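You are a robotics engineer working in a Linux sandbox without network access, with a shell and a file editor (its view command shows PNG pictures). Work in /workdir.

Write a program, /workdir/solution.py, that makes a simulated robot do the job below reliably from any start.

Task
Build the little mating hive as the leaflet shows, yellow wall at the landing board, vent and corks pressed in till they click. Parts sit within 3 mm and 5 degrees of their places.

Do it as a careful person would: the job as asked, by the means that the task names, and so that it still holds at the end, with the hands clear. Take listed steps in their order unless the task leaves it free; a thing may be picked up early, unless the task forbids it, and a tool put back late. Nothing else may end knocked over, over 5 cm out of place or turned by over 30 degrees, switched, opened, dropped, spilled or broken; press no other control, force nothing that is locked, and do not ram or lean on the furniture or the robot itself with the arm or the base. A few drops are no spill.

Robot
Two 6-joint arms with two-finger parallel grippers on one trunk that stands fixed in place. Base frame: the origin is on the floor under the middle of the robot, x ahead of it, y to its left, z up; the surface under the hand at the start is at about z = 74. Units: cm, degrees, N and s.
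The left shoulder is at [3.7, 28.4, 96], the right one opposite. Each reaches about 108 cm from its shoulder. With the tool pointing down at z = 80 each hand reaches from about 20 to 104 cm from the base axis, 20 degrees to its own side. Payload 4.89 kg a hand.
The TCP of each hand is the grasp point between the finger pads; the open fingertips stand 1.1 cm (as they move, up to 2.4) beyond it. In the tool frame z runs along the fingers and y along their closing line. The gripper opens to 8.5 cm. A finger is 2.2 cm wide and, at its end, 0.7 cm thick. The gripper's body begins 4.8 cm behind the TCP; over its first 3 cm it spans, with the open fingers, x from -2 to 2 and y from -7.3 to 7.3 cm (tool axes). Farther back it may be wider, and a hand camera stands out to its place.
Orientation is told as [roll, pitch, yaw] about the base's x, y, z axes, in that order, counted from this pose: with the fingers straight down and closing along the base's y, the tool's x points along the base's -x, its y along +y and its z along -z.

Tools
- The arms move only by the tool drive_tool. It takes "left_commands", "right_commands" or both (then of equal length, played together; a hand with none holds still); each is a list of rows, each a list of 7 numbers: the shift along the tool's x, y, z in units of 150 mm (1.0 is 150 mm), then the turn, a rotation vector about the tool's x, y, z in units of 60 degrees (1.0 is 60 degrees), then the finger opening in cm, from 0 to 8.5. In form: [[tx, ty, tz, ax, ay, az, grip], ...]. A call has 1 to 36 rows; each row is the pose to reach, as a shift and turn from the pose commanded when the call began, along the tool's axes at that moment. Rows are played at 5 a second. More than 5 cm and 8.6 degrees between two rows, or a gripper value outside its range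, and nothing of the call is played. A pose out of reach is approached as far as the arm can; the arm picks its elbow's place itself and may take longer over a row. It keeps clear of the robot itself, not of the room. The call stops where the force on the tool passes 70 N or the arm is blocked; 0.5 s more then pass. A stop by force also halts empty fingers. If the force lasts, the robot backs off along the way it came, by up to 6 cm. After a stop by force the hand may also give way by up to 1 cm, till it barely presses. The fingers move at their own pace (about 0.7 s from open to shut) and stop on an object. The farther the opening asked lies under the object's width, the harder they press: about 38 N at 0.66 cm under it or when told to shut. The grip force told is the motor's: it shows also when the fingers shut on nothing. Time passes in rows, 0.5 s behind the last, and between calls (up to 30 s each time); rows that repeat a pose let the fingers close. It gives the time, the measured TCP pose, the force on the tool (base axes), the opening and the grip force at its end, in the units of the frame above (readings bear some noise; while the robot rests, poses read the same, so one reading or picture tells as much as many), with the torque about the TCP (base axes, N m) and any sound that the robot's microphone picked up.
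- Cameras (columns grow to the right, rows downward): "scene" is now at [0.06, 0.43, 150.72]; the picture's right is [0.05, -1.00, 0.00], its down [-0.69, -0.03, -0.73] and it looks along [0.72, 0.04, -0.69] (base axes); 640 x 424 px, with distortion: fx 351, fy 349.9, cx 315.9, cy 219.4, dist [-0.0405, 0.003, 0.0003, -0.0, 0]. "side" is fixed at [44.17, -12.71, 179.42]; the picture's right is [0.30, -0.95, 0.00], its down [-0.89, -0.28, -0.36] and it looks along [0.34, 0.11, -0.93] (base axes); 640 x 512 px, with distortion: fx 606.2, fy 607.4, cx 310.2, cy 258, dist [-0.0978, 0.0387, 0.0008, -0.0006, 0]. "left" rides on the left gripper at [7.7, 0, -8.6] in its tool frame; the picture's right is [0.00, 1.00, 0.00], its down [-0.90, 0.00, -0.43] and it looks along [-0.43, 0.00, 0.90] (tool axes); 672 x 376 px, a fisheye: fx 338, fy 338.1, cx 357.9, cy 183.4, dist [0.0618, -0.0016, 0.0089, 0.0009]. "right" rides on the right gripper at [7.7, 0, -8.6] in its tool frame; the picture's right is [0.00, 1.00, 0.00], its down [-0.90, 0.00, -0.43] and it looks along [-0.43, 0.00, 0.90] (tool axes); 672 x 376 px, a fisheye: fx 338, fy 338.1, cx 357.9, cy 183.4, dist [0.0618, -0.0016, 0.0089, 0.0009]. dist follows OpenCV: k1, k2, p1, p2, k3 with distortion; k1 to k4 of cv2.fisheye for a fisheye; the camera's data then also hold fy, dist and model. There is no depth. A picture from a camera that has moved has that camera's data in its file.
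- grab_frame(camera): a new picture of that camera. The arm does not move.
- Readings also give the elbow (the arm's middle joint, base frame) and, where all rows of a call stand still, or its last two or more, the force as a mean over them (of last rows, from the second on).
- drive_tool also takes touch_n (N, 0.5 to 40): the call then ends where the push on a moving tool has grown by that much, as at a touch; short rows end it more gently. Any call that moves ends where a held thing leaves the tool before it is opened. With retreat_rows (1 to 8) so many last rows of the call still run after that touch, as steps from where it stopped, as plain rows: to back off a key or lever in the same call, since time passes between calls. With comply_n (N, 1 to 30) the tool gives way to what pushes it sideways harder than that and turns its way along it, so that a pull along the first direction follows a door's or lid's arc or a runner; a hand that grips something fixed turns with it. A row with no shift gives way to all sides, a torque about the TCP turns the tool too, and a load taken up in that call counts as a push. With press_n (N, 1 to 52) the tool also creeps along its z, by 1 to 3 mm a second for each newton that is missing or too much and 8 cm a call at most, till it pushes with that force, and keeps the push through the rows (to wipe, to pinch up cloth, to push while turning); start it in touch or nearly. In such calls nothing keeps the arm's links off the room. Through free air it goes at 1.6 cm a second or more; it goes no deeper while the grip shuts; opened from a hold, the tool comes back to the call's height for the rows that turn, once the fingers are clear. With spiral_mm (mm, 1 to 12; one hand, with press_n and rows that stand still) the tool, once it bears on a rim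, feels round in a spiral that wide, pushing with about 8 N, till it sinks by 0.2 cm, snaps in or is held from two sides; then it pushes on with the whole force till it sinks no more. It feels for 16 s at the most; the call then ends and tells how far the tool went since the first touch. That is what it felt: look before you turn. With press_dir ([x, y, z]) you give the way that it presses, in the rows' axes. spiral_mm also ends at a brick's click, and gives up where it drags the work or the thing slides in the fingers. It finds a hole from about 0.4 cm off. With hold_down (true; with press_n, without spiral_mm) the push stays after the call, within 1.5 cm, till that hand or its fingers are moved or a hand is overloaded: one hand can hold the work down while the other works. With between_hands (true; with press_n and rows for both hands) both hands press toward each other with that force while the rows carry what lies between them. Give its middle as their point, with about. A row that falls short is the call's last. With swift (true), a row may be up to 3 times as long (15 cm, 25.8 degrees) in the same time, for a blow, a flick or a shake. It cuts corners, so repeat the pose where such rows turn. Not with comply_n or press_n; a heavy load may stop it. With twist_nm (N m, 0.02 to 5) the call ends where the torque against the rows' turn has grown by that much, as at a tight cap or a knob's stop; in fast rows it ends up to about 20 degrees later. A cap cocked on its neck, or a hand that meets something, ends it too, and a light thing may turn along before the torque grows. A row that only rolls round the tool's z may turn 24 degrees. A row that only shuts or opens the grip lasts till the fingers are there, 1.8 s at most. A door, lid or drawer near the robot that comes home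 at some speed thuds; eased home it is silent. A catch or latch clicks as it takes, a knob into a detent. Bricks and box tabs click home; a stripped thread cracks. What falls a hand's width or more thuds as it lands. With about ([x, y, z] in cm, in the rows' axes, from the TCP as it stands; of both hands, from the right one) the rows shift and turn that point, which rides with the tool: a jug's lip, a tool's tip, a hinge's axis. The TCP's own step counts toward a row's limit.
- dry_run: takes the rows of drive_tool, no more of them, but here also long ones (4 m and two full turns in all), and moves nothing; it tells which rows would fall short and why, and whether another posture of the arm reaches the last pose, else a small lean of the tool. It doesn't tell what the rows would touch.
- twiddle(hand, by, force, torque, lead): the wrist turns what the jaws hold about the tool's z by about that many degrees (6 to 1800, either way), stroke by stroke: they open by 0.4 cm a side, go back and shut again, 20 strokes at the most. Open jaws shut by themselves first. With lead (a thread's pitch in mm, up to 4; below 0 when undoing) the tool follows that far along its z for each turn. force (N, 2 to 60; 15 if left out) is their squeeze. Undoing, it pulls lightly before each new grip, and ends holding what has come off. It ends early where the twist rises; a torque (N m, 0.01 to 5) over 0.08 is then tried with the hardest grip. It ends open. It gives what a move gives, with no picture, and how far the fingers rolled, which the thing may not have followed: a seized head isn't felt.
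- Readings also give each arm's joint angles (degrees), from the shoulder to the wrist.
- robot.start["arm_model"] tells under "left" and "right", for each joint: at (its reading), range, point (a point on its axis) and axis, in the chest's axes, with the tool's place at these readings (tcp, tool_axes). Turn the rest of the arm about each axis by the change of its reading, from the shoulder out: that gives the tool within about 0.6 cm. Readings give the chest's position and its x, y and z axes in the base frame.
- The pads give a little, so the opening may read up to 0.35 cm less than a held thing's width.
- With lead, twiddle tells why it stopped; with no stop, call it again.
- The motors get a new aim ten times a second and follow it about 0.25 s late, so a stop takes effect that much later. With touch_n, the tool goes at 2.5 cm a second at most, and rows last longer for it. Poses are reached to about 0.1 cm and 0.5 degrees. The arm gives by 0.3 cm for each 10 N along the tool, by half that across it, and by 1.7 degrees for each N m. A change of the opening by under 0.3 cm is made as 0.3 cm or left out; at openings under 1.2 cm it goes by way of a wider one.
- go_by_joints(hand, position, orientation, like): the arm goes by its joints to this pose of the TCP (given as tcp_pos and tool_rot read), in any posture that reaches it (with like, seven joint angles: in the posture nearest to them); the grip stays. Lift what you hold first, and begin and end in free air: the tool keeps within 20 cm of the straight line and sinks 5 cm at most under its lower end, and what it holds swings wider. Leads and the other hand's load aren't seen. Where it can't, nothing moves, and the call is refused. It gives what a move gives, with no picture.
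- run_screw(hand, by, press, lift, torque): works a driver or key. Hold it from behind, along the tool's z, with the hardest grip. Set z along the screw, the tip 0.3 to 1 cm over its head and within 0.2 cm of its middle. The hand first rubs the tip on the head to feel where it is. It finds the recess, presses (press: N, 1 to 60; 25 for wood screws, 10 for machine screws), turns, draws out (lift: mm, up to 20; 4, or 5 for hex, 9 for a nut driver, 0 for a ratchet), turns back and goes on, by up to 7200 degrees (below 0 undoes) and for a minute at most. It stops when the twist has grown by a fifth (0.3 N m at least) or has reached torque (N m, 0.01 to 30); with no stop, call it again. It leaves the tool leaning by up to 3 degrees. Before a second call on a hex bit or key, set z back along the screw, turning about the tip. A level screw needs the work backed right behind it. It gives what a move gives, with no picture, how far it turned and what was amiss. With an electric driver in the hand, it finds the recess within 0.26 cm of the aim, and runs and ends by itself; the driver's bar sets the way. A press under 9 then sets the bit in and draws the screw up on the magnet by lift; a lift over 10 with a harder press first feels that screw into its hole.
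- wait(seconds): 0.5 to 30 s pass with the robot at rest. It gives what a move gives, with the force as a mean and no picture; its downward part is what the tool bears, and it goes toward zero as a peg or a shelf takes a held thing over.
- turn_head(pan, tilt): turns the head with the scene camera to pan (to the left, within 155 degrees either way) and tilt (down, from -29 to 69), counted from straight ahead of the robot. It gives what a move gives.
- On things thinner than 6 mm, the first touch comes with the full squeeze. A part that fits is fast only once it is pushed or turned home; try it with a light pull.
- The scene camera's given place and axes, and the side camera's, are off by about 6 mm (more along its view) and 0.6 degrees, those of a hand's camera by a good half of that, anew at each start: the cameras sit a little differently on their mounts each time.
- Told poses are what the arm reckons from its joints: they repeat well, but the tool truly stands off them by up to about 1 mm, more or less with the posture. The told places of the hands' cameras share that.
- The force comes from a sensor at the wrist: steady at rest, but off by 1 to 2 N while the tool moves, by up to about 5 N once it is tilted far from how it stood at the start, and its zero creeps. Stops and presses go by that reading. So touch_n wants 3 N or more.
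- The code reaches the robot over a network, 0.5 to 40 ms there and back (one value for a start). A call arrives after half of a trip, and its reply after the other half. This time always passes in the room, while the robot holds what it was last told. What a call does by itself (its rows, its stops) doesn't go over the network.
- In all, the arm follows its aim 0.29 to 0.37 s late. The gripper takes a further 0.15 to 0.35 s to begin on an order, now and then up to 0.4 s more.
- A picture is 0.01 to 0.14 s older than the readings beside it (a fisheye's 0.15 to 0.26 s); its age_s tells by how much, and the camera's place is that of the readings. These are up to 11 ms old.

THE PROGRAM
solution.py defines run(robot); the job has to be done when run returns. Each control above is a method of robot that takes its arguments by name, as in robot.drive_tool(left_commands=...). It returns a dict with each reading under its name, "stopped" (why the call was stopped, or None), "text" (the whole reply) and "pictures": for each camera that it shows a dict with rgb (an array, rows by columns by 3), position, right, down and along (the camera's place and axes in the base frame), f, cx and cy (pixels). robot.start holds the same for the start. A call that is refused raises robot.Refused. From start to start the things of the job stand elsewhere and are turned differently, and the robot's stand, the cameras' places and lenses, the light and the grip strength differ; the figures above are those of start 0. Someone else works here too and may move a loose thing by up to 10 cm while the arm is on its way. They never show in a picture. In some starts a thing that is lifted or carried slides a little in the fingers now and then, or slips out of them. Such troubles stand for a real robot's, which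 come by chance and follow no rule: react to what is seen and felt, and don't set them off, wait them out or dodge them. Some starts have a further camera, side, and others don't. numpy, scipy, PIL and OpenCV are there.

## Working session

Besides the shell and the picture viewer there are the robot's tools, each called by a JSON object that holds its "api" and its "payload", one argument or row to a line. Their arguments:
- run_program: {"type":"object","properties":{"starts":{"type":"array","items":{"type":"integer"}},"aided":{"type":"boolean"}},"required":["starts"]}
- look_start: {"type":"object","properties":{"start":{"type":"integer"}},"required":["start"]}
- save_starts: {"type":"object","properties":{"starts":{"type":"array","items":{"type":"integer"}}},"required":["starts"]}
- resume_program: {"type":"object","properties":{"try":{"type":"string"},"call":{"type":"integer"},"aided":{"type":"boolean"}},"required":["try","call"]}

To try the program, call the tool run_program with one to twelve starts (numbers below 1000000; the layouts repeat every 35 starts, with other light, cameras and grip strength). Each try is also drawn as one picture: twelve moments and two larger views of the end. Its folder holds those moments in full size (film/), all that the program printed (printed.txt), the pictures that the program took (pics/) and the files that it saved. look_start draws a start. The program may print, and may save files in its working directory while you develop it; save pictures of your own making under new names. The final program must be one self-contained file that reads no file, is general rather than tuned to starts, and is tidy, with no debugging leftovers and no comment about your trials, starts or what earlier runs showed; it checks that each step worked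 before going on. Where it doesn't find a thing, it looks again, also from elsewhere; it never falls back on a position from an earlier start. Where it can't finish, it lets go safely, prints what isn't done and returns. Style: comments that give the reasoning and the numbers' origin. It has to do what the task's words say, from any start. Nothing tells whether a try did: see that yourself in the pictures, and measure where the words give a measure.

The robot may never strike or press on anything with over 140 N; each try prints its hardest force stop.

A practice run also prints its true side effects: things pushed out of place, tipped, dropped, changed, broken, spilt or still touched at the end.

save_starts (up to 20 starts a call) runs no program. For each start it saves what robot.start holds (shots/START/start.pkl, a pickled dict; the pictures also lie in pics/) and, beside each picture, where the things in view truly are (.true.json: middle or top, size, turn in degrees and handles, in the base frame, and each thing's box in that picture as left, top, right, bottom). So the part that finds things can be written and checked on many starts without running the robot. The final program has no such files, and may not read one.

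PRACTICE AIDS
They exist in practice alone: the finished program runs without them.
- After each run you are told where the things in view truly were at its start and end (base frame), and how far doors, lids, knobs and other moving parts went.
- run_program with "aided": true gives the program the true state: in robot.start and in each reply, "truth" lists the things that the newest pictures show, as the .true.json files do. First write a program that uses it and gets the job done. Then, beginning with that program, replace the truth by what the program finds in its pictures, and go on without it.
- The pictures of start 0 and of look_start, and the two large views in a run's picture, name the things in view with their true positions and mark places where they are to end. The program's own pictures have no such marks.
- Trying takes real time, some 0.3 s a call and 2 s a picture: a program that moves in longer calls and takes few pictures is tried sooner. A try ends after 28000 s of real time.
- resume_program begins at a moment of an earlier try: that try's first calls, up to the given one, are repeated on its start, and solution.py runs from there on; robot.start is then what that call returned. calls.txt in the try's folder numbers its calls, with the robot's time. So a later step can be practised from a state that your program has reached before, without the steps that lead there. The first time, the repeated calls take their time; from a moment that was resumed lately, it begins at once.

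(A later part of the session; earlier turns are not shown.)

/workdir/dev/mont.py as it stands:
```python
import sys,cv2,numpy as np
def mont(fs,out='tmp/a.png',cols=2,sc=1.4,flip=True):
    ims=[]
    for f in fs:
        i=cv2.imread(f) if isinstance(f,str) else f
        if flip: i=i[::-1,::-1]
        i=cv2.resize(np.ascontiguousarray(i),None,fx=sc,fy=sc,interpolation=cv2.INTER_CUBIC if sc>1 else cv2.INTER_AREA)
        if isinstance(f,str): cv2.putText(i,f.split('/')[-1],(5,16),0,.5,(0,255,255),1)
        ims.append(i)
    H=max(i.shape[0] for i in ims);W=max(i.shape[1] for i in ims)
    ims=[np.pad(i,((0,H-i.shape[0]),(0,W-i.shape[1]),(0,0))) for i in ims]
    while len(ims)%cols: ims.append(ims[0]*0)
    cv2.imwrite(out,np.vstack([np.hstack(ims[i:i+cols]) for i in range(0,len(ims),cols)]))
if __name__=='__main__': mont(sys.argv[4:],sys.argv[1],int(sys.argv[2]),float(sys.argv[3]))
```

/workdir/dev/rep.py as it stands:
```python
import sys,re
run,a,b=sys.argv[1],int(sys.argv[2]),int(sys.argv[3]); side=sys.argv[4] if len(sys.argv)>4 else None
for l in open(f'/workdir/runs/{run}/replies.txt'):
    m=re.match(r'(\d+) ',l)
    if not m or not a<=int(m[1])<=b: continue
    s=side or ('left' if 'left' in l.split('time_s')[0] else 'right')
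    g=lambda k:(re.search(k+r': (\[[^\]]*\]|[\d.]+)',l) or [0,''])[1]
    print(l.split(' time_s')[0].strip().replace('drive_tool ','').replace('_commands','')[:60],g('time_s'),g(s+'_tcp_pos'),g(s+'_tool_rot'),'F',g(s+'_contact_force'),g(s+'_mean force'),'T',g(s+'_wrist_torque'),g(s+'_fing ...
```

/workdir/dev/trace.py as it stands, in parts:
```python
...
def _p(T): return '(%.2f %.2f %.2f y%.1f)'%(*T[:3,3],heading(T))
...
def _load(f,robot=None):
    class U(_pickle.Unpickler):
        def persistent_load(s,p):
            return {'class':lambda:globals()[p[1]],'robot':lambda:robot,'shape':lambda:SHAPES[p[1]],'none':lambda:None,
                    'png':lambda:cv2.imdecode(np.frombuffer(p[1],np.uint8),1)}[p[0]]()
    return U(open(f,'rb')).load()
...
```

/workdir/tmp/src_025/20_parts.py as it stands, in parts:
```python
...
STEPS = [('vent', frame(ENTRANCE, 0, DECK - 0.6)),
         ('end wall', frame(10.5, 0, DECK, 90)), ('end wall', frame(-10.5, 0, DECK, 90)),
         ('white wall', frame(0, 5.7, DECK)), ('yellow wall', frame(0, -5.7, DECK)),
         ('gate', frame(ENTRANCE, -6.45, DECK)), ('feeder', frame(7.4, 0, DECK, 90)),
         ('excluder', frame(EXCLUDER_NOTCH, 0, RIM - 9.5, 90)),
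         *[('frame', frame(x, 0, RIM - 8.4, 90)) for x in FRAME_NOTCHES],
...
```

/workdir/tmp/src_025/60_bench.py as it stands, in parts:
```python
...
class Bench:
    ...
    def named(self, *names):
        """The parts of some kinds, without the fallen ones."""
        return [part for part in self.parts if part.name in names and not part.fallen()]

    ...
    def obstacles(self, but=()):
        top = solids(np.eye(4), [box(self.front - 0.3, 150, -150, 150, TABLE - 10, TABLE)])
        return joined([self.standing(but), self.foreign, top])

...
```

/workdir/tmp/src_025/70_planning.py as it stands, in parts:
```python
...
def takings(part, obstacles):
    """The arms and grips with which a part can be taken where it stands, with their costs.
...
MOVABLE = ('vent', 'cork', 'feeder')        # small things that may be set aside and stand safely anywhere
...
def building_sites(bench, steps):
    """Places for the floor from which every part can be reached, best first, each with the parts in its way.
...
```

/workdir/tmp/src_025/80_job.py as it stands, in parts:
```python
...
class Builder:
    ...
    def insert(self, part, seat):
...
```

```bash
cd /workdir && cat src/70_planning.py
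```

```text
# ---------------------------------------------------------------- planning

SIDES = ('left', 'right')
PARKED = {'left': tool(38, 54, 108), 'right': tool(38, -54, 108)}

# How each part is held: its width there, the opening on the way in and on letting go, the lowest
# height that the pads may reach, and the places (x, y) and tool yaws to choose from.  The depths
# follow from the room beside the part in its rack and in the hive.
ACROSS, ALONG, ANY = (0, 180), (90, -90), range(0, 360, 30)
HOLDS = {
    'floor': (2.25, 4.4, 4.4, 11.35, [(x, y) for x in (-10.475, 10.475) for y in (-5.675, 5.675)], ALONG),
    'vent': (1.6, 3.8, 3.0, 1.0, [(0, 0)], ANY),
    'end wall': (1.0, 3.0, 2.6, 6.4, [(0, 0), (-2, 0), (2, 0)], ACROSS),
    'yellow wall': (1.0, 3.0, 2.6, 6.4, [(0, 0), (-3.5, 0), (3.5, 0)], ACROSS),
    'white wall': (1.0, 3.0, 2.6, 6.4, [(0, 0), (-3.5, 0), (3.5, 0)], ACROSS),
    'gate': (5.4, 7.0, 6.2, 3.7, [(0, 0)], ALONG),
    'feeder': (1.0, 2.4, 1.8, 8.2, [(0, 0)], ACROSS),
    'excluder': (0.6, 2.8, 1.3, 8.35, [(0, 0), (-2, 0), (2, 0)], ACROSS),
    'frame': (1.7, 2.6, 2.1, 7.4, [(0, 0), (-2, 0), (2, 0)], ACROSS),
    'crown board': (1.6, 3.8, 3.0, 0.85, [(0, 0), (0, -2.5), (0, 2.5)], ALONG),
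    'cork': (3.0, 5.2, 4.2, 0.72, [(0, 0)], ANY),
    'roof': (1.7, 3.9, 3.2, 3.95, [(0, 0), (-2, 0), (2, 0)], ACROSS),
}
# Where the fingers have no room at the very end, a part that is guided by then is let go a little early.
DROPS = {'frame': (0, 0.25, 0.5), 'excluder': (0, 0.25, 0.5), 'gate': (2.3,)}


class Grip:
    """A way to hold a part: the tool's pose in the part's frame, and the openings that go with it."""

    def __init__(self, pose, width, opening, release, cost):
        self.pose, self.width, self.opening, self.release, self.cost = pose, width, opening, release, cost

    def backed(self, pose, distance):
        """Where the hand is, so far before it takes hold or after it has let go."""
        return raised(pose, distance)


@functools.cache
def grips(name, fine=False):
    """All ways to hold a part.  A tilt about the closing line lengthens the reach, but upright is best."""
    width, opening, release, lowest, places, yaws = HOLDS[name]
    tilts = (17,) if name == 'gate' else range(-45, 46, 3 if fine else 15)
    # The posts stand over a wall's ends by 0.5 cm; the hand keeps another 0.6 off them for feeling its way in.
    half = SHAPES[name].high[0]
    posts = mirrored(half - 1.1, half + 1.5, -1.2, 1.2, 0, POST_TOP - DECK, ys=(1,)) if name.endswith('wall') else []
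    found = []
    for (x, y), yaw, tilt in itertools.product(places, range(0, 360, 5) if fine and yaws is ANY else yaws, tilts):
        tips = tool(x, y, lowest + 1.1 * abs(np.sin(np.radians(tilt))), yaw, tilt)
        if name == 'gate':
            # No finger fits between gate and wall: the pads take its edges, flush with its inner face.
            tips = tips @ frame(x=1.1 - 0.13)
        pose = tips @ frame(z=-fingertip(width))
        if (clearance(solids(pose, hand_boxes(opening)[2:]), solids(np.eye(4), SHAPES[name].boxes)) > 0.02
                and clearance(solids(pose, hand_boxes(width)), solids(np.eye(4), posts)) > 0):
            off_middle = 0 if name == 'floor' else np.hypot(x, y)
            found.append(Grip(pose, width, opening, release, (tilt / 20) ** 2 + 0.3 * off_middle))
    return found


def turns(name):
    """The turns about the vertical that leave a part the same."""
    yaws = ANY if SHAPES[name].round else (0,) if name in ('floor', 'yellow wall', 'white wall') else ACROSS
    return np.array([frame(yaw=yaw) for yaw in yaws])


def strain(side, poses, height):
    """A cost for reaching poses and the ones so much higher: 0 when easy, infinite when out of reach."""
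    spare = np.minimum(spare_reach(side, poses), spare_reach(side, raised(poses, height)))
    return np.where(spare > 0, np.maximum(0, 1 - spare / 5), np.inf)


def lift_for(part):
    """How far a part has to rise straight up to be out of its rack."""
    return max(3.0, RACKS[part.name][-1][1][2] + 1.3) if part.name in RACKS else 3.0


def hover_for(name, seat):
    """How far over its seat a part is lined up."""
    return ENTRIES[name][0] + 1.6 - seat[2, 3]


def hand_room(side, pose, gap, obstacles, height):
    """The least room round a hand that comes straight down to a pose from so much higher."""
    return min(clearance(arm_solids(side, raised(pose, step), gap), obstacles) for step in np.linspace(0, height, 4))


class Plan:
    """Which arm takes a part how, and where the part ends."""

    def __init__(self, side, grip, turn, drop, cost):
        self.side, self.grip, self.turn, self.drop, self.cost = side, grip, turn, drop, cost


def takings(part, obstacles):
    """The arms and grips with which a part can be taken where it stands, with their costs.

    At the end of the reach or in a tight corner, only a grip between the usual ones may fit.
    """
    options = []
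    for choice in (grips(part.name), grips(part.name, fine=True)):
        poses = part.pose @ np.array([grip.pose for grip in choice])
        for side in SIDES:
            for grip, pose, cost in zip(choice, poses, strain(side, poses, max(lift_for(part), 5.0))):
                room = hand_room(side, pose, grip.opening, obstacles, 6.0) if cost < np.inf else 0
                if room > 0.08:
                    options.append((grip.cost + cost + max(0, 0.5 - room), side, grip))
        if options:
            break
    return options


def plans(part, target, hover, obstacles):
    """Ways to bring a part to a target, the best first."""
    variants, options = turns(part.name), []
    for cost, side, grip in takings(part, obstacles):
        ends = target @ variants @ grip.pose
        swing = 1 - ends[:, :3, 1] @ (part.pose @ grip.pose)[:3, 1]
        costs = cost + strain(side, ends, hover + 1) + 0.1 * swing + abs(posture(side, ends)[1]) / 600
        options += [(total, side, grip, turn) for total, turn in zip(costs, variants) if total < np.inf]
    options.sort(key=lambda option: option[0])
    for batch in range(0, len(options), 60):
        found = []
        for cost, side, grip, turn in options[batch:batch + 60]:
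            for drop in DROPS.get(part.name, (0,)):
                room = min(hand_room(side, raised(target @ turn @ grip.pose, drop), gap, obstacles, hover)
                           for gap in (grip.width, grip.release))
                if room > 0.06:
                    found.append(Plan(side, grip, turn, drop, cost + max(0, 0.5 - room)))
                    break
        yield from sorted(found, key=lambda plan: plan.cost)


def route(side, start, goal, gap, load, obstacles, sag=0.0, margin=1.3):
    """Rows from one pose to another that keep the hand and its load (solids in the tool frame) clear, or None.

    The way leads straight up, across and straight down; the longer ones rise higher and pull in
    toward the shoulder, where the arm has more room to turn.  On the way across, the load also
    stays clear if it hangs lower by the sag.
    """
    def room(pose, sunk=0.0):
        bodies = [arm_solids(side, pose, gap), moved(pose, load), moved(raised(pose, -sunk), load)]
        return clearance(joined(bodies), obstacles, margin + 0.1)

    def corners(pose, height, pull):
        rises = [rise for rise in np.linspace(0, height - pose[2, 3], 12) if spare_reach(side, raised(pose, rise), passing=True) > least]
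        inward = unit(SHOULDER[:2] * [1, 1 if side == 'left' else -1] - pose[:2, 3])
        return [pose, raised(pose, max(rises, default=0)), shifted(pose, [*(pull * inward), height - pose[2, 3]])]

    @functools.cache
    def passable(first, second, need, sunk):
        poses = np.array(line(side, np.reshape(first, (4, 4)), np.reshape(second, (4, 4)), 2.0))
        return spare_reach(side, poses, passing=True).min() > least - 0.2 and all(room(pose, sunk) > need for pose in poses)

    needs = [min(margin, room(start) - 0.1), margin, margin, margin, min(margin, room(goal) - 0.1)]
    pulls, least = (0, 7, 16, 28), min(0, spare_reach(side, start, passing=True) - 0.05)
    for rise, one, other in sorted(itertools.product((0, 2, 4, 7, 10, 14, 19), pulls, pulls),
                                   key=lambda way: 2 * way[0] + way[1] + way[2]):
        height = max(start[2, 3], goal[2, 3]) + rise
        points = corners(start, height, one) + corners(goal, height, other)[::-1]
        legs = [leg for leg in zip(points, points[1:], needs, (0, sag / 2, sag, sag / 2, 0)) if norm(between(*leg[:2])) > 1e-3]
        if all(passable(tuple(first.ravel()), tuple(second.ravel()), need, sunk) for first, second, need, sunk in legs):
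            return [pose for first, second, *_ in legs for pose in line(side, first, second, 4.0) + [second]]
    return route(side, start, goal, gap, load, obstacles, sag - 1.5) if sag > 1 else None


def skim(side, start, goal, gap, load, obstacles):
    """Rows that carry a load toward a goal just over the table, for as far as that way is free.

    It rises by up to 3 cm over low things and ends 8 cm short of the goal.
    """
    way, rows = goal[:2, 3] - start[:2, 3], [start]
    for distance in np.arange(1.5, norm(way) - 8, 1.5):
        ahead = (shifted(start, [*distance * unit(way), rise]) for rise in (0, 1.5, 3) if start[2, 3] + rise > rows[-1][2, 3] - 0.1)
        pose = next((pose for pose in ahead if strain(side, pose, 10) < 1
                     and clearance(joined([arm_solids(side, pose, gap), moved(pose, load)]), obstacles) > 2), None)
        if pose is None:
            break
        rows += [raised(rows[-1], pose[2, 3] - rows[-1][2, 3])] * int(pose[2, 3] > rows[-1][2, 3] + 0.1) + [pose]
    return rows[1:]


def best_plan(part, target, hover, obstacles):
    """The best way to bring a part to a target for which there is also a free route, or None."""
    for plan in itertools.islice(plans(part, target, hover, obstacles), 12):
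        start = raised(part.pose @ plan.grip.pose, lift_for(part))
        goal = raised(target @ plan.turn @ plan.grip.pose, hover)
        if route(plan.side, start, goal, plan.grip.width, solids(inverse(plan.grip.pose), part.shape.boxes), obstacles):
            return plan
    return None


def target_for(name, seat, hive):
    """Where a part is brought to.  The gate keeps a little off the wall, which it would scrape on its way down."""
    return hive.pose @ frame(y=-0.7 if name == 'gate' else 0) @ seat


def footprint(rows):
    """Points 1 cm apart over the outlines of some solids, seen from above."""
    outlines = []
    for row in rows:
        ticks = [np.linspace(-half, half, int(2 * half) + 2) for half in row[3:6]]
        outlines.append(row[:3] + np.stack(np.meshgrid(*ticks), -1).reshape(-1, 3) @ row[6:].reshape(3, 3))
    return np.unique(np.vstack([np.zeros((0, 3)), *outlines])[:, :2].round(1), axis=0)


def distances(poses, shape, rows):
    """For each of many standing poses of a shape, how far it keeps from some solids, seen from above."""
    if not len(rows):
        return np.full(len(poses), np.inf)
    own = footprint(solids(np.eye(4), shape.boxes))
    points = own @ poses[:, :2, :2].transpose(0, 2, 1) + poses[:, None, :2, 3]
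    return KDTree(footprint(rows)).query(points, distance_upper_bound=20)[0].min(1)


MOVABLE = ('vent', 'cork', 'feeder')        # small things that may be set aside and stand safely anywhere
BROAD = ('floor', 'crown board', 'roof')    # the hand takes these well inside their outline
ELBOW_ROOM = 4.0                            # so far a small thing must stand from others for the hand to take it


def workable(bench, site, in_way, steps):
    """Goes through the steps in thought, with the floor at a site: can every part be brought to it?"""
    if not all(takings(part, bench.obstacles([part])) for part in in_way):
        return False
    trial, hive = copy.copy(bench), Part('floor', site, bench.named('floor')[0].shape)
    trial.parts = [part for part in bench.parts if part.name != 'floor' and part not in in_way] + [hive]
    for name, seat in steps:
        part = trial.nearest(name, site @ seat)
        if part:
            obstacles = trial.obstacles([part, *trial.named(*MOVABLE)])
            if not (takings(part, obstacles) if name in MOVABLE else
                    best_plan(part, target_for(name, seat, hive), hover_for(name, seat), obstacles)):
                return False
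            trial.parts.remove(part)
        hive.shape = hive.shape.plus(SHAPES[name], seat)
    return True


def building_sites(bench, steps):
    """Places for the floor from which every part can be reached, best first, each with the parts in its way.

    The racks lie within the right arm's reach and the covers within the left one's, and the floor
    mostly stands too far out for both; so it is moved to where the two arms' reaches overlap.
    """
    floor = bench.named('floor')[0]
    sites = np.array([floor.pose] + [frame(x, y, TABLE, yaw) for yaw in (-90, -80, -100, 0, 90, 180)
                                     for x in np.arange(55, 90, 1.0) for y in np.arange(-40, 40, 1.5)])
    plate = np.array([[x, y, 0, 1] for x in (-11.6, 11.6) for y in (-6.8, 6.8)])
    edge = bench.room((sites @ plate.T).transpose(0, 2, 1)).min(1)
    sites, edge = sites[edge > 0.9], edge[edge > 0.9]
    loose = bench.named(*MOVABLE)
    apart = distances(sites, floor.shape, joined([bench.standing([floor, *loose]), bench.foreign]))
    # The hand is 15 cm wide where it takes the gate by its edges.
    usable = (apart > 1.0) & (distances(sites, floor.shape, joined([part.solids() for part in bench.named('gate')])) > 5.5)
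    sites, cost = sites[usable], (np.maximum(0, 2.5 - edge) + np.maximum(0, 2.5 - apart))[usable] / 2
    in_way = np.array([distances(sites, floor.shape, part.solids()) < ELBOW_ROOM for part in loose]).reshape(len(loose), len(sites))
    cost += 1.5 * in_way.sum(0)

    def easiest(options, targets, hover):
        return np.min([np.full(len(sites), np.inf)] + [(cost + strain(side, ends @ grip.pose, hover + 1))
                                                       for cost, side, grip in options for ends in targets], 0)

    shift = norm(sites[:, :2, 3] - floor.pose[:2, 3]) + abs(wrap(heading(sites) - heading(floor.pose))) / 5
    cost += np.where(shift > 0, 1 + shift / 40 + easiest(takings(floor, bench.obstacles([floor])), [sites], 10), 0)
    built = floor.shape
    options = {part: takings(part, bench.obstacles([part, floor, *loose])) for part in bench.parts if part is not floor}
    for name, seat in steps:
        hive, hover = solids(np.eye(4), built.boxes), hover_for(name, seat)

        @functools.cache
        def fitting(grip):
            return [seat @ turn for turn in turns(name)[::3 if SHAPES[name].round else 1]
                    if clearance(solids(raised(seat @ turn @ grip.pose, max(DROPS.get(name, (0,)))), hand_boxes(grip.release)), hive) > 0.06]

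        for part in bench.named(name):
            best = np.min([np.full(len(sites), np.inf)] + [easiest([option], [sites @ end for end in fitting(option[2])], hover)
                                                           for option in options[part]], 0)
            # A small thing can be passed from one arm to the other by way of the table.
            cost += (np.minimum(best, 3) if name in MOVABLE else best) / len(bench.named(name))
        built = built.plus(SHAPES[name], seat)
    for _ in range(40):
        if not np.isfinite(cost).any():
            return
        site, blocking = sites[cost.argmin()], [part for part, blocks in zip(loose, in_way[:, cost.argmin()]) if blocks]
        if workable(bench, site, blocking, steps):
            yield site, blocking
        cost[norm(sites[:, :2, 3] - site[:2, 3]) + abs(wrap(heading(sites) - heading(site))) / 5 < 2.2] = np.inf


def spare_places(bench, part, keep_clear=joined([]), sides=SIDES):
    """Free places on the table to set a part down, best first: near, roomy and in reach of the given arms."""
    places = np.array([frame(x, y, TABLE, yaw) for yaw in ((0,) if part.shape.round else (0, 90, 180, -90))
                       for x in np.arange(55, 92, 1.5) for y in np.arange(-60, 70, 1.5)])
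    corners = np.array([[x, y, 0, 1] for x, y in itertools.product(*zip(part.shape.low[:2], part.shape.high[:2]))])
    edge = bench.room((places @ corners.T).transpose(0, 2, 1)).min(1)
    apart = distances(places, part.shape, joined([bench.standing([part]), bench.foreign, keep_clear]))
    cost = norm(places[:, :2, 3] - part.home[:2, 3]) / 30 + np.maximum(0, 7 - apart) + np.maximum(0, 7 - edge) / 2
    cost[(apart < (0.8 if part.name in BROAD else ELBOW_ROOM - 1)) | (edge < 2)] = np.inf
    strains = np.array([strain(side, places @ tool(0, 0, part.shape.high[2] + 2), 6) for side in sides])
    cost += strains.min(0) + 2 * np.minimum(strains.max(0), 1.5)
    return places[np.argsort(cost)[:np.isfinite(cost).sum()]]
```

```bash
cd /workdir && cut -c1-230 runs/025_start148/log.txt | grep -v "sight#.* + " | head -60; echo; cut -c1-400 runs/025_start150/log.txt | head -8
```

```text
 32 SURVEY [array([ 0.12,  0.35, -0.33,  0.14, -0.45, -0.  ]), array([-0.03,  0.5 , -0.31, -0.05,  0.09, -0.06])] ['roof 0.66', 'floo 0.70', 'crow 0.71', 'feed 0.73', 'yell 0.68', 'excl 0.69', 'fram 0.61', 'fram 0.61', 'fram 0.64'
 32 SITE (71.00 6.50 74.00 y180.0) ['cork']
 32 PLAN cork (62.64 5.50 74.00 y2.1) right grip [0.   0.   3.06] tilt 0 drop 0 cost 0.0
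 34   sight#34 cork  sup 0.54 hits 47 [-0.03  0.03  0.    0.    0.   -0.  ] TRUE-est [-0.01 -0.02  0.  ] yaw -6.1 tilt 0 (est 0.0) z [74.0, 76.0]
 43    slid 0.53 [-0.05  0.01 -0.12  0.01  3.41 -0.  ] TRUE-est [-0.04 -0.    0.15] yaw -5.9 tilt 0 (est 3.5) z [79.5, 81.5]
 43    slid 0.52 [-0.05  0.02  1.38  0.53  3.37 -0.05] TRUE-est [-0.04 -0.01  0.16] yaw -5.9 tilt 0 (est 3.5) z [79.5, 81.5]
 48   sight#48 cork  sup 0.54 hits 46 [-0.03  0.    0.    0.    0.   -0.  ] TRUE-est [ 0.01 -0.01 -0.  ] yaw -5.9 tilt 0 (est 0.0) z [74.0, 76.0]
 49 PLAN floor (82.08 5.56 74.00 y176.4) right grip [10.47  5.67 13.75] tilt 0 drop 0 cost 0.1
 51   sight#51 floor  sup 0.81 hits 578 [ 0.06 -0.19  0.    0.    0.   -0.13] TRUE-est [-0.08  0.15  0.  ] yaw -0.3 tilt 0 (est 0.0) z [74.0, 87.8]
 59    slid 0.63 [ 0.13  0.1  -0.05  0.73 -0.46 -0.32] TRUE-est [-0.1   0.12 -0.1 ] yaw 0.3 tilt 1 (est 1.1) z [79.0, 93.3]
 64   sight#64 floor  sup 0.84 hits 627 [ 0.02  0.14  0.    0.    0.   -0.2 ] TRUE-est [-0.11  0.13  0.  ] yaw 0.0 tilt 0 (est 0.0) z [74.0, 87.8]
 64 STEP 0 vent t=406
 65 PLAN vent (103.10 -7.62 74.00 y0.6) right grip [-1.3   0.23  3.63] tilt 33 drop 0 cost 4.2
 67   sight#67 vent  sup 0.79 hits 83 [-0.3   0.09  0.    0.    0.    0.  ] TRUE-est [ 0.31 -0.07  0.  ] yaw 23.4 tilt 0 (est 0.0) z [74.0, 76.0]
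 73   sight#73 vent  sup 0.77 hits 80 [ 0.81 -0.16  0.    0.    0.    0.  ] TRUE-est [ 0.3  -0.02  0.  ] yaw 18.4 tilt 0 (est 0.0) z [74.0, 76.0]
 77    STOP stopped in row 6 (right hand): the held thing left the tool; the commanded pose is now the measured one
 77    TROUBLE the part slipped out of the right hand
 80   sight#80 white wall  sup 0.74 hits 102 [ 0.06  0.01  0.    0.    0.   -0.04] TRUE-est [-0.08 -0.03  0.  ] yaw 0.1 tilt 0 (est 0.0) z [74.5, 84.1]
 80   sight#80 end wall  sup 0.76 hits 125 [ 0.06 -0.02  0.    0.    0.   -0.32] TRUE-est [-0.14 -0.01  0.  ] yaw 0.4 tilt 0 (est 0.0) z [74.5, 84.1]
 80   guess vent [106.73  -7.4   75.  ] up [0. 0. 1.] sup 0.66 hits 83 TRUE-est [0.07 0.1  0.  ] yaw 16.8 tilt 0 (est 0.0) z [74.0, 76.0]
 80   guess vent [106.73  -7.4   75.  ] up [0. 0. 1.] sup 0.66 hits 82 TRUE-est [0.07 0.1  0.  ] yaw 16.8 tilt 0 (est 0.0) z [74.0, 76.0]
 80   sight#80 white wall  sup 0.74 hits 102 [-0.  0. -0.  0.  0. -0.] TRUE-est [-0.08 -0.03  0.  ] yaw 0.1 tilt 0 (est 0.0) z [74.5, 84.1]
 80   sight#80 end wall  sup 0.76 hits 125 [ 0.   -0.   -0.    0.    0.   -0.02] TRUE-est [-0.14 -0.01  0.  ] yaw 0.4 tilt 0 (est 0.0) z [74.5, 84.1]
 80    TROUBLE no room to move the vent to
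 98    TROUBLE no room to move the vent to
116    TROUBLE no room to move the vent to
134    TROUBLE no room to move the vent to
152    TROUBLE no room to move the vent to
170    TROUBLE no room to move the vent to
188    TROUBLE no room to move the vent to
206    TROUBLE no room to move the vent to
224    TROUBLE no room to move the vent to
225 END t=1166

 32 SURVEY [array([ 0.11, -0.15,  0.72,  0.03,  0.1 ,  0.03]), array([-0.02,  0.18, -0.82, -0.47,  0.12, -0.29])] ['roof 0.68', 'floo 0.67', 'crow 0.72', 'feed 0.72', 'yell 0.68', 'excl 0.64', 'fram 0.66', 'fram 0.60', 'fram 0.66', 'fram 0.70', 'whit 0.74', 'end  0.75', 'end  0.75', 'gate 0.73', 'vent 0.66', 'cork 0.65', 'cork 0.63']
 32    TROUBLE no place for the hive within reach
 50   sight#50 roof  sup 0.68 hits 1588 + [-0.04 -0.02  0.    0.    0.    0.01] TRUE-est [-0.01  0.3   0.05] yaw 0.2 tilt 0 (est 0.0) z [74.0, 79.8]
 50   sight#50 floor  sup 0.70 hits 3866 + [-0.02 -0.    0.    0.    0.   -0.02] TRUE-est [0.17 0.   0.  ] yaw -0.3 tilt 0 (est 0.0) z [74.0, 87.8]
 50   sight#50 crown board  sup 0.69 hits 1512 + [-0.05 -0.    0.    0.    0.   -0.04] TRUE-est [-0.02  0.16  0.  ] yaw -0.1 tilt 0 (est 0.0) z [74.0, 76.2]
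 50   sight#50 feeder  sup 0.76 hits 1416 + [ 0.    0.04 -0.    0.    0.   -0.29] TRUE-est [0.09 0.03 0.  ] yaw 0.6 tilt 0 (est 0.0) z [74.0, 83.4]
 50   sight#50 yellow wall  sup 0.70 hits 862 + [ 0.01 -0.02 -0.    0.    0.   -0.01] TRUE-est [0.01 0.14 0.  ] yaw -0.0 tilt 0 (est 0.0) z [74.5, 84.1]
 50   sight#50 excluder  sup 0.65 hits 405 + [ 0.03 -0.04  0.    0.    0.   -0.  ] TRUE-est [-0.13  0.09 -0.05] yaw -0.1 tilt 0 (est 0.0) z [74.7, 84.2]
```

View /workdir/runs/025_start148/film.png

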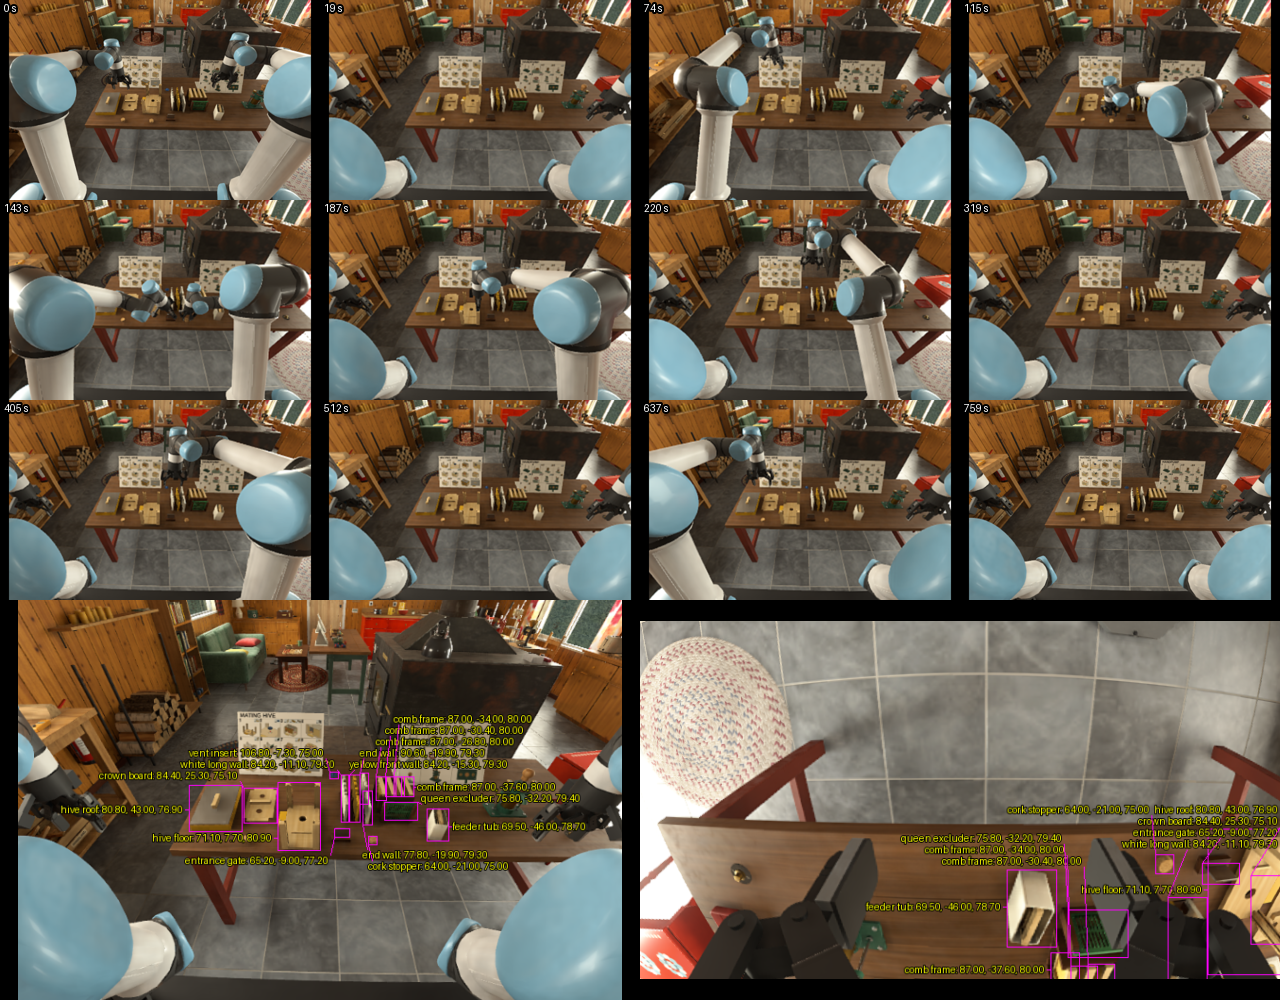

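View /workdir/runs/025_start150/film.png

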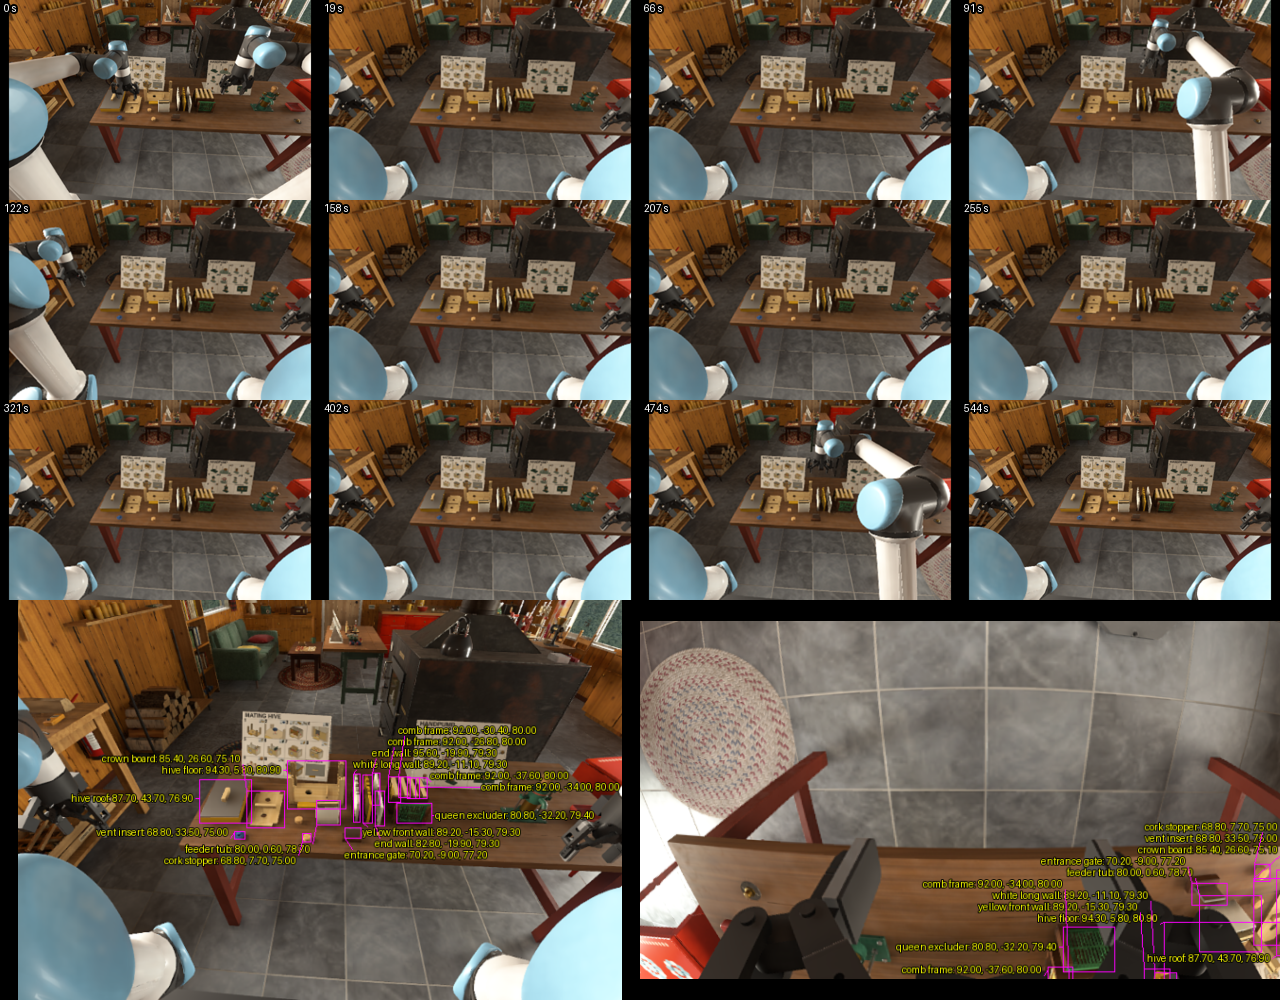

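```bash
cd /workdir && ./py dev/rep.py 025_start148 65 79 | cut -c1-250; ls runs/025_start148/*.pkl; grep -l "PLAN vent (10[0-9]" runs/*/log.txt; cat dev/sim.py
```

```text
65 {'left': 20} 187.1 [38.06, 53.93, 108.16] [0.4, 0.1, -0.2] F [1.2, -0.2, -0.3] [0.8, -0.09, -0.29] T [0.03, 0.17, 0.0] 8.52 0.1 , tilt: [0.9, 42.6]
66 {'right': 25} 192.7 [101.77, -7.46, 82.64] [0.0, 33.1, 170.3] F [-1.1, 0.6, 2.8] [-1.01, 0.76, 2.98] T [-0.12, 0.13, 0.02] 3.8 0.1 , tilt: [0.9, 42.6]
67 grab_frame {'camera': 'right'} taken    F   T    
68 {'right': 3} 194.1 [101.46, -7.37, 82.67] [0.0, 33.1, 170.3] F [-0.5, -0.8, 2.6] [-0.31, -0.34, 2.84] T [0.05, 0.2, 0.11] 3.8 0.0 , tilt: [0.9, 42.6]
69 {'right': 12, 'touch_n': 4} 197.1 [101.45, -7.39, 77.63] [0.0, 33.1, 170.3] F [-0.5, 1.2, 4.2]  T [-0.19, 0.32, -0.02] 3.8 0.1 , tilt: [0.9, 42.6]
70 {'right': 1} 198.7 [101.44, -7.42, 77.69] [0.0, 33.1, 170.8] F [-2.0, 0.3, 6.0] [-1.08, 0.63, 4.97] T [-0.1, 0.15, 0.05] 0.0 40.4 , tilt: [0.9, 42.6]
71 {'right': 1} 200.1 [101.44, -7.39, 77.59] [0.0, 33.1, 170.8] F [-0.1, 0.9, 2.7] [-0.8, 0.58, 4.01] T [-0.17, 0.25, -0.02] 3.8 0.1 , tilt: [0.9, 42.6]
72 {'right': 7} 202.1 [101.46, -7.42, 82.63] [0.0, 33.1, 170.8] F [-0.5, 0.7, 2.1] [-0.69, 0.78, 2.15] T [-0.15, 0.14, 0.0] 3.8 0.1 , tilt: [0.9, 42.6]
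73 grab_frame {'camera': 'right'} taken    F   T    
74 {'right': 3} 203.5 [102.31, -7.51, 82.68] [0.0, 33.1, 170.8] F [-1.0, -0.1, 3.6] [-0.94, 0.16, 3.69] T [-0.04, 0.2, 0.07] 3.8 0.1 , tilt: [0.9, 42.6]
75 {'right': 12, 'touch_n': 4} 206.5 [102.26, -7.56, 77.64] [0.0, 33.1, 170.8] F [-0.7, 0.8, 4.2]  T [-0.14, 0.3, 0.0] 3.8 0.0 , tilt: [0.9, 42.6]
76 {'right': 1} 208.0 [102.26, -7.56, 77.64] [0.0, 33.1, 170.8] F [-0.9, 1.1, 4.2] [-0.62, 0.72, 4.29] T [-0.16, 0.28, -0.02] 1.48 50.2 , tilt: [0.9, 42.6]
77 {'right': 6} 209.3 [102.3, -7.54, 80.63] [0.0, 33.1, 170.8] F [-0.8, -0.3, 2.4] [-0.85, 0.02, 2.81] T [-0.02, 0.14, 0.08] 0.0 40.7 stopped in row 6 (right hand): the held thing left the tool; the commanded pose is now the measured one
78 {'right': 32} 216.8 [80.59, -9.94, 108.11] [0.1, 4.2, 41.0] F [0.3, -1.7, 1.5]  T [0.25, 0.05, -0.02] 8.52 0.0 , tilt: [0.9, 42.6]
79 {'right': 11} 219.6 [82.01, -7.79, 108.1] [0.0, -4.9, -0.1] F [-0.4, -1.0, 0.9] [-0.41, -0.83, 1.41] T [0.14, -0.05, 0.03] 8.52 0.0 , tilt: [0.9, 42.6]
runs/025_start148/ck064.pkl
runs/025_start148/close080.pkl
runs/025_start148/surveyed.pkl
runs/025_start148/v034_cork.pkl
runs/025_start148/v043_cork.pkl
runs/025_start148/v048_cork.pkl
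runs/025_start148/v051_floor.pkl
runs/025_start148/v059_floor.pkl
runs/025_start148/v064_floor.pkl
runs/025_start148/v067_vent.pkl
runs/025_start148/v073_vent.pkl
runs/025_start148/v080_end_wall.pkl
runs/025_start148/v080_white_wall.pkl
runs/025_start148/v098_cork.pkl
runs/025_start148/v098_crown_board.pkl
runs/025_start148/v098_end_wall.pkl
runs/025_start148/v098_excluder.pkl
runs/025_start148/v098_feeder.pkl
runs/025_start148/v098_floor.pkl
runs/025_start148/v098_frame.pkl
runs/025_start148/v098_gate.pkl
runs/025_start148/v098_roof.pkl
runs/025_start148/v098_vent.pkl
runs/025_start148/v098_white_wall.pkl
runs/025_start148/v098_yellow_wall.pkl
runs/025_start148/v116_cork.pkl
runs/025_start148/v116_crown_board.pkl
runs/025_start148/v116_end_wall.pkl
runs/025_start148/v116_excluder.pkl
runs/025_start148/v116_feeder.pkl
runs/025_start148/v116_floor.pkl
runs/025_start148/v116_frame.pkl
runs/025_start148/v116_gate.pkl
runs/025_start148/v116_roof.pkl
runs/025_start148/v116_vent.pkl
runs/025_start148/v116_white_wall.pkl
runs/025_start148/v116_yellow_wall.pkl
runs/025_start148/v134_cork.pkl
runs/025_start148/v134_crown_board.pkl
runs/025_start148/v134_end_wall.pkl
runs/025_start148/v134_excluder.pkl
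runs/025_start148/v134_feeder.pkl
runs/025_start148/v134_floor.pkl
runs/025_start148/v134_frame.pkl
runs/025_start148/v134_gate.pkl
runs/025_start148/v134_roof.pkl
runs/025_start148/v134_vent.pkl
runs/025_start148/v134_white_wall.pkl
runs/025_start148/v134_yellow_wall.pkl
runs/025_start148/v152_cork.pkl
runs/025_start148/v152_crown_board.pkl
runs/025_start148/v152_end_wall.pkl
runs/025_start148/v152_excluder.pkl
runs/025_start148/v152_feeder.pkl
runs/025_start148/v152_floor.pkl
runs/025_start148/v152_frame.pkl
runs/025_start148/v152_gate.pkl
runs/025_start148/v152_roof.pkl
runs/025_start148/v152_vent.pkl
runs/025_start148/v152_white_wall.pkl
runs/025_start148/v152_yellow_wall.pkl
runs/025_start148/v170_cork.pkl
runs/025_start148/v170_crown_board.pkl
runs/025_start148/v170_end_wall.pkl
runs/025_start148/v170_excluder.pkl
runs/025_start148/v170_feeder.pkl
runs/025_start148/v170_floor.pkl
runs/025_start148/v170_frame.pkl
runs/025_start148/v170_gate.pkl
runs/025_start148/v170_roof.pkl
runs/025_start148/v170_vent.pkl
runs/025_start148/v170_white_wall.pkl
runs/025_start148/v170_yellow_wall.pkl
runs/025_start148/v188_cork.pkl
runs/025_start148/v188_crown_board.pkl
runs/025_start148/v188_end_wall.pkl
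runs/025_start148/v188_excluder.pkl
runs/025_start148/v188_feeder.pkl
runs/025_start148/v188_floor.pkl
runs/025_start148/v188_frame.pkl
runs/025_start148/v188_gate.pkl
runs/025_start148/v188_roof.pkl
runs/025_start148/v188_vent.pkl
runs/025_start148/v188_white_wall.pkl
runs/025_start148/v188_yellow_wall.pkl
runs/025_start148/v206_cork.pkl
runs/025_start148/v206_crown_board.pkl
runs/025_start148/v206_end_wall.pkl
runs/025_start148/v206_excluder.pkl
runs/025_start148/v206_feeder.pkl
runs/025_start148/v206_floor.pkl
runs/025_start148/v206_frame.pkl
runs/025_start148/v206_gate.pkl
runs/025_start148/v206_roof.pkl
runs/025_start148/v206_vent.pkl
runs/025_start148/v206_white_wall.pkl
runs/025_start148/v206_yellow_wall.pkl
runs/025_start148/v224_cork.pkl
runs/025_start148/v224_crown_board.pkl
runs/025_start148/v224_end_wall.pkl
runs/025_start148/v224_excluder.pkl
runs/025_start148/v224_feeder.pkl
runs/025_start148/v224_floor.pkl
runs/025_start148/v224_frame.pkl
runs/025_start148/v224_gate.pkl
runs/025_start148/v224_roof.pkl
runs/025_start148/v224_vent.pkl
runs/025_start148/v224_white_wall.pkl
runs/025_start148/v224_yellow_wall.pkl
runs/025_start148/views080.pkl
runs/019_start8/log.txt
runs/020_start109/log.txt
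runs/025_start148/log.txt
"""dev: planning-only simulation (perfect perception), python dev/sim.py LAYOUT|ckfile [seed]"""
from lib import *
import lib
class SimArm(Arm):
    def __init__(s,side,B):
        s.side,s.B=side,B; s.holding=0.; s.heard=set(); s.aim=s.pose=tool(55,25 if side=='left' else -25,108); s.opening=s.gap=8.5; s.stopped=s.force=None
    def play(s,poses,opening=None,**o):
        if opening is not None: s.opening=s.gap=opening
        for p in poses:
            d=between(s.aim,p); assert norm(d[:3])<5 and norm(d[3:])<8.6,d
            if spare_reach(s.side,p)<-.45: s.B.notes.append('REACH %.1f'%spare_reach(s.side,p))
            s.aim=s.pose=p
        if 'press_n' in o: s.heard.add('snap')
        return True
    def grasp(s,w): s.holding=s.gap=w; return True
class Sim(Builder):
    def __init__(s,bench):
        s.bench=bench; s.arms={k:SimArm(k,s) for k in SIDES}; s.hive=bench.named('floor')[0]; s.built=0; s.astray=[]; s.notes=[]; s.passed=set()
    def look(s,arm): return None
    def look_at_hive(s,arms,covered):
        if len(arms)<2: s.notes.append('NOWATCH%d'%s.built)
        return []
    def confirm(s,*a): pass
    def check_hold(s,*a): pass
    def recheck(s): raise SystemError
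    def seat_pose(s,v,n,seat): return s.hive.pose@seat
    def lower(s,arm,goal): arm.move(goal); return 0
    def feel_in(s,arm,seat,e,drop=0,lean=None): arm.move(raised(seat,drop)@inverse(s.held(arm).pose)); return True
    def take(s,part,plan):
        g=plan.grip.pose; t=np.degrees(np.arccos(-g[2,2]))
        if s.built>=len(STEPS) or STEPS[s.built][0]!=part.name or t>20 or plan.drop or plan.cost>3: s.notes.append('%s:%s%.0f%s/%.1f'%(part.name[:5],plan.side[0],t,' d%.1f'%plan.drop if plan.drop else '',plan.cost))
        return Builder.take(s,part,plan)
def bench(a,seed):
    B=bench_for(int(a)) if a.isdigit() else lib._load(a).bench
    if seed:
        rng=np.random.default_rng(seed); L=B.named('floor','cork','vent','feeder','crown board','roof')
        while 1:
            p=L[rng.integers(len(L))]; d=rng.normal(size=2); d*=rng.uniform(4,10)/norm(d); T=shifted(p.pose,[*d,0])@frame(yaw=rng.uniform(-10,10))
            if clearance(solids(T,p.shape.boxes),joined([B.standing([p]),B.foreign]))>1 and B.room(carry(T,p.shape.edges[:,0])).min()>.5 and T[0,3]<98: p.pose=p.home=T; print('moved',p.name,T[:2,3],end=' '); break
    return B
if __name__=='__main__':
  seed=int(sys.argv[1])
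  for a in sys.argv[2:]:
    S=Sim(bench(a,seed and seed+int(a))); t=time.time()
    try:
        S.site_floor(); t1=time.time()-t; S.notes.append('site '+lib._p(S.hive.pose)+' %.0fs'%t1)
        while S.built<len(STEPS): S.build_in()
        [S.clear_off(a) for a in S.arms.values()]; r='ok'
    except Trouble as e: r='FAIL '+str(e)
    print(a,r,'%.0fs'%(time.time()-t),*S.notes,flush=True)
```

```bash
cd /workdir && cat > tmp/t150.py <<'EOF'
import sys; sys.path.insert(0,'dev')
from lib import *
import lib
B=_load=lib._load('runs/025_start150/surveyed.pkl'); b=B.bench
for p in b.parts:
    T=takings(p,b.obstacles([p])); T2=takings(p,b.obstacles([p,*b.named(*MOVABLE)]))
    print(p.name,lib._p(p.pose),len(T),len(T2),sorted({t[1] for t in T}),min([t[0] for t in T],default=None))
print('front',b.front); print(b.foreign[:,:6])
t=time.time()
w0=lib.workable
def w(bench,site,in_way,steps):
    r=w0(bench,site,in_way,steps); print(' site',lib._p(site),[p.name for p in in_way],r); return r
lib.workable=w
for s,i in building_sites(b,STEPS): print(lib._p(s),i); break
print(time.time()-t)
EOF
./py tmp/t150.py
```

```text
roof (87.63 43.97 74.00 y-176.2) 14 14 ['left'] 0.0
floor (95.80 5.99 74.00 y-88.6) 19 19 ['left', 'right'] 0.5625
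crown board (85.33 26.76 74.00 y-178.8) 20 20 ['left'] 0.0
feeder (79.92 0.69 74.00 y-84.3) 20 20 ['left', 'right'] 0.0
yellow wall (89.22 -15.59 74.50 y-180.0) 5 5 ['right'] 0.4641151888678565
excluder (80.85 -32.09 74.70 y90.1) 42 42 ['right'] 0.0
frame (92.06 -26.68 75.80 y0.0) 11 11 ['right'] 0.8726142234021256
frame (92.08 -30.27 75.80 y0.1) 12 12 ['right'] 0.8726315636546644
frame (92.09 -33.88 75.80 y0.0) 12 12 ['right'] 0.7821450818500503
frame (92.10 -37.49 75.80 y-179.8) 12 12 ['right'] 0.7321180764997608
white wall (89.21 -10.98 74.50 y-179.9) 6 6 ['left', 'right'] 1.1646367040426358
end wall (82.82 -19.78 74.50 y179.9) 7 7 ['right'] 0.11463670404263565
end wall (95.64 -19.77 74.50 y-179.9) 3 3 ['right'] 0.8640097570815019
gate (70.16 -8.84 74.40 y90.1) 4 4 ['left', 'right'] 0.7224999999999999
vent (68.73 33.78 74.00 y1.8) 89 89 ['left', 'right'] 0.0
cork (78.12 11.90 74.00 y2.0) 65 112 ['left', 'right'] 0.0
cork (68.73 7.88 74.00 y-1.0) 122 138 ['left', 'right'] 0.0
front 62.7
[[106.65 -53.35  80.95   0.75   1.05   6.95]
 [106.95 -50.65  80.95   1.05   1.35   6.95]
 [107.1  -47.65  80.95   1.5    1.35   6.95]
 [107.4  -44.65  80.95   1.8    1.35   6.95]
 [107.85 -41.65  80.95   1.95   1.35   6.95]
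 [108.9  -38.95  80.95   1.2    1.05   6.95]
 [109.2    1.4   87.01   2.7    0.3   13.01]
 [109.2    3.35  87.01   2.7    1.35  13.01]
 [109.2    6.35  87.01   2.7    1.35  13.01]
 [109.35   9.35  87.01   2.55   1.35  13.01]
 [109.5   12.35  87.01   2.4    1.35  13.01]
 [108.9   15.35  87.01   1.5    1.35  13.01]
 [108.9   18.35  87.01   1.5    1.35  13.01]
 [109.8   21.35  87.01   2.1    1.35  13.01]
 [109.8   24.35  87.01   2.1    1.35  13.01]
 [109.95  27.35  87.01   1.95   1.35  13.01]
 [110.1   30.35  87.01   1.8    1.35  13.01]
 [110.1   33.35  87.01   1.8    1.35  13.01]
 [110.25  36.35  87.01   1.65   1.35  13.01]
 [110.25  39.35  87.01   1.65   1.35  13.01]
 [110.4   42.2   87.01   1.5    1.2   13.01]
 [111.6   14.6   75.16   0.3    0.6    1.16]]
3.5102925300598145
```

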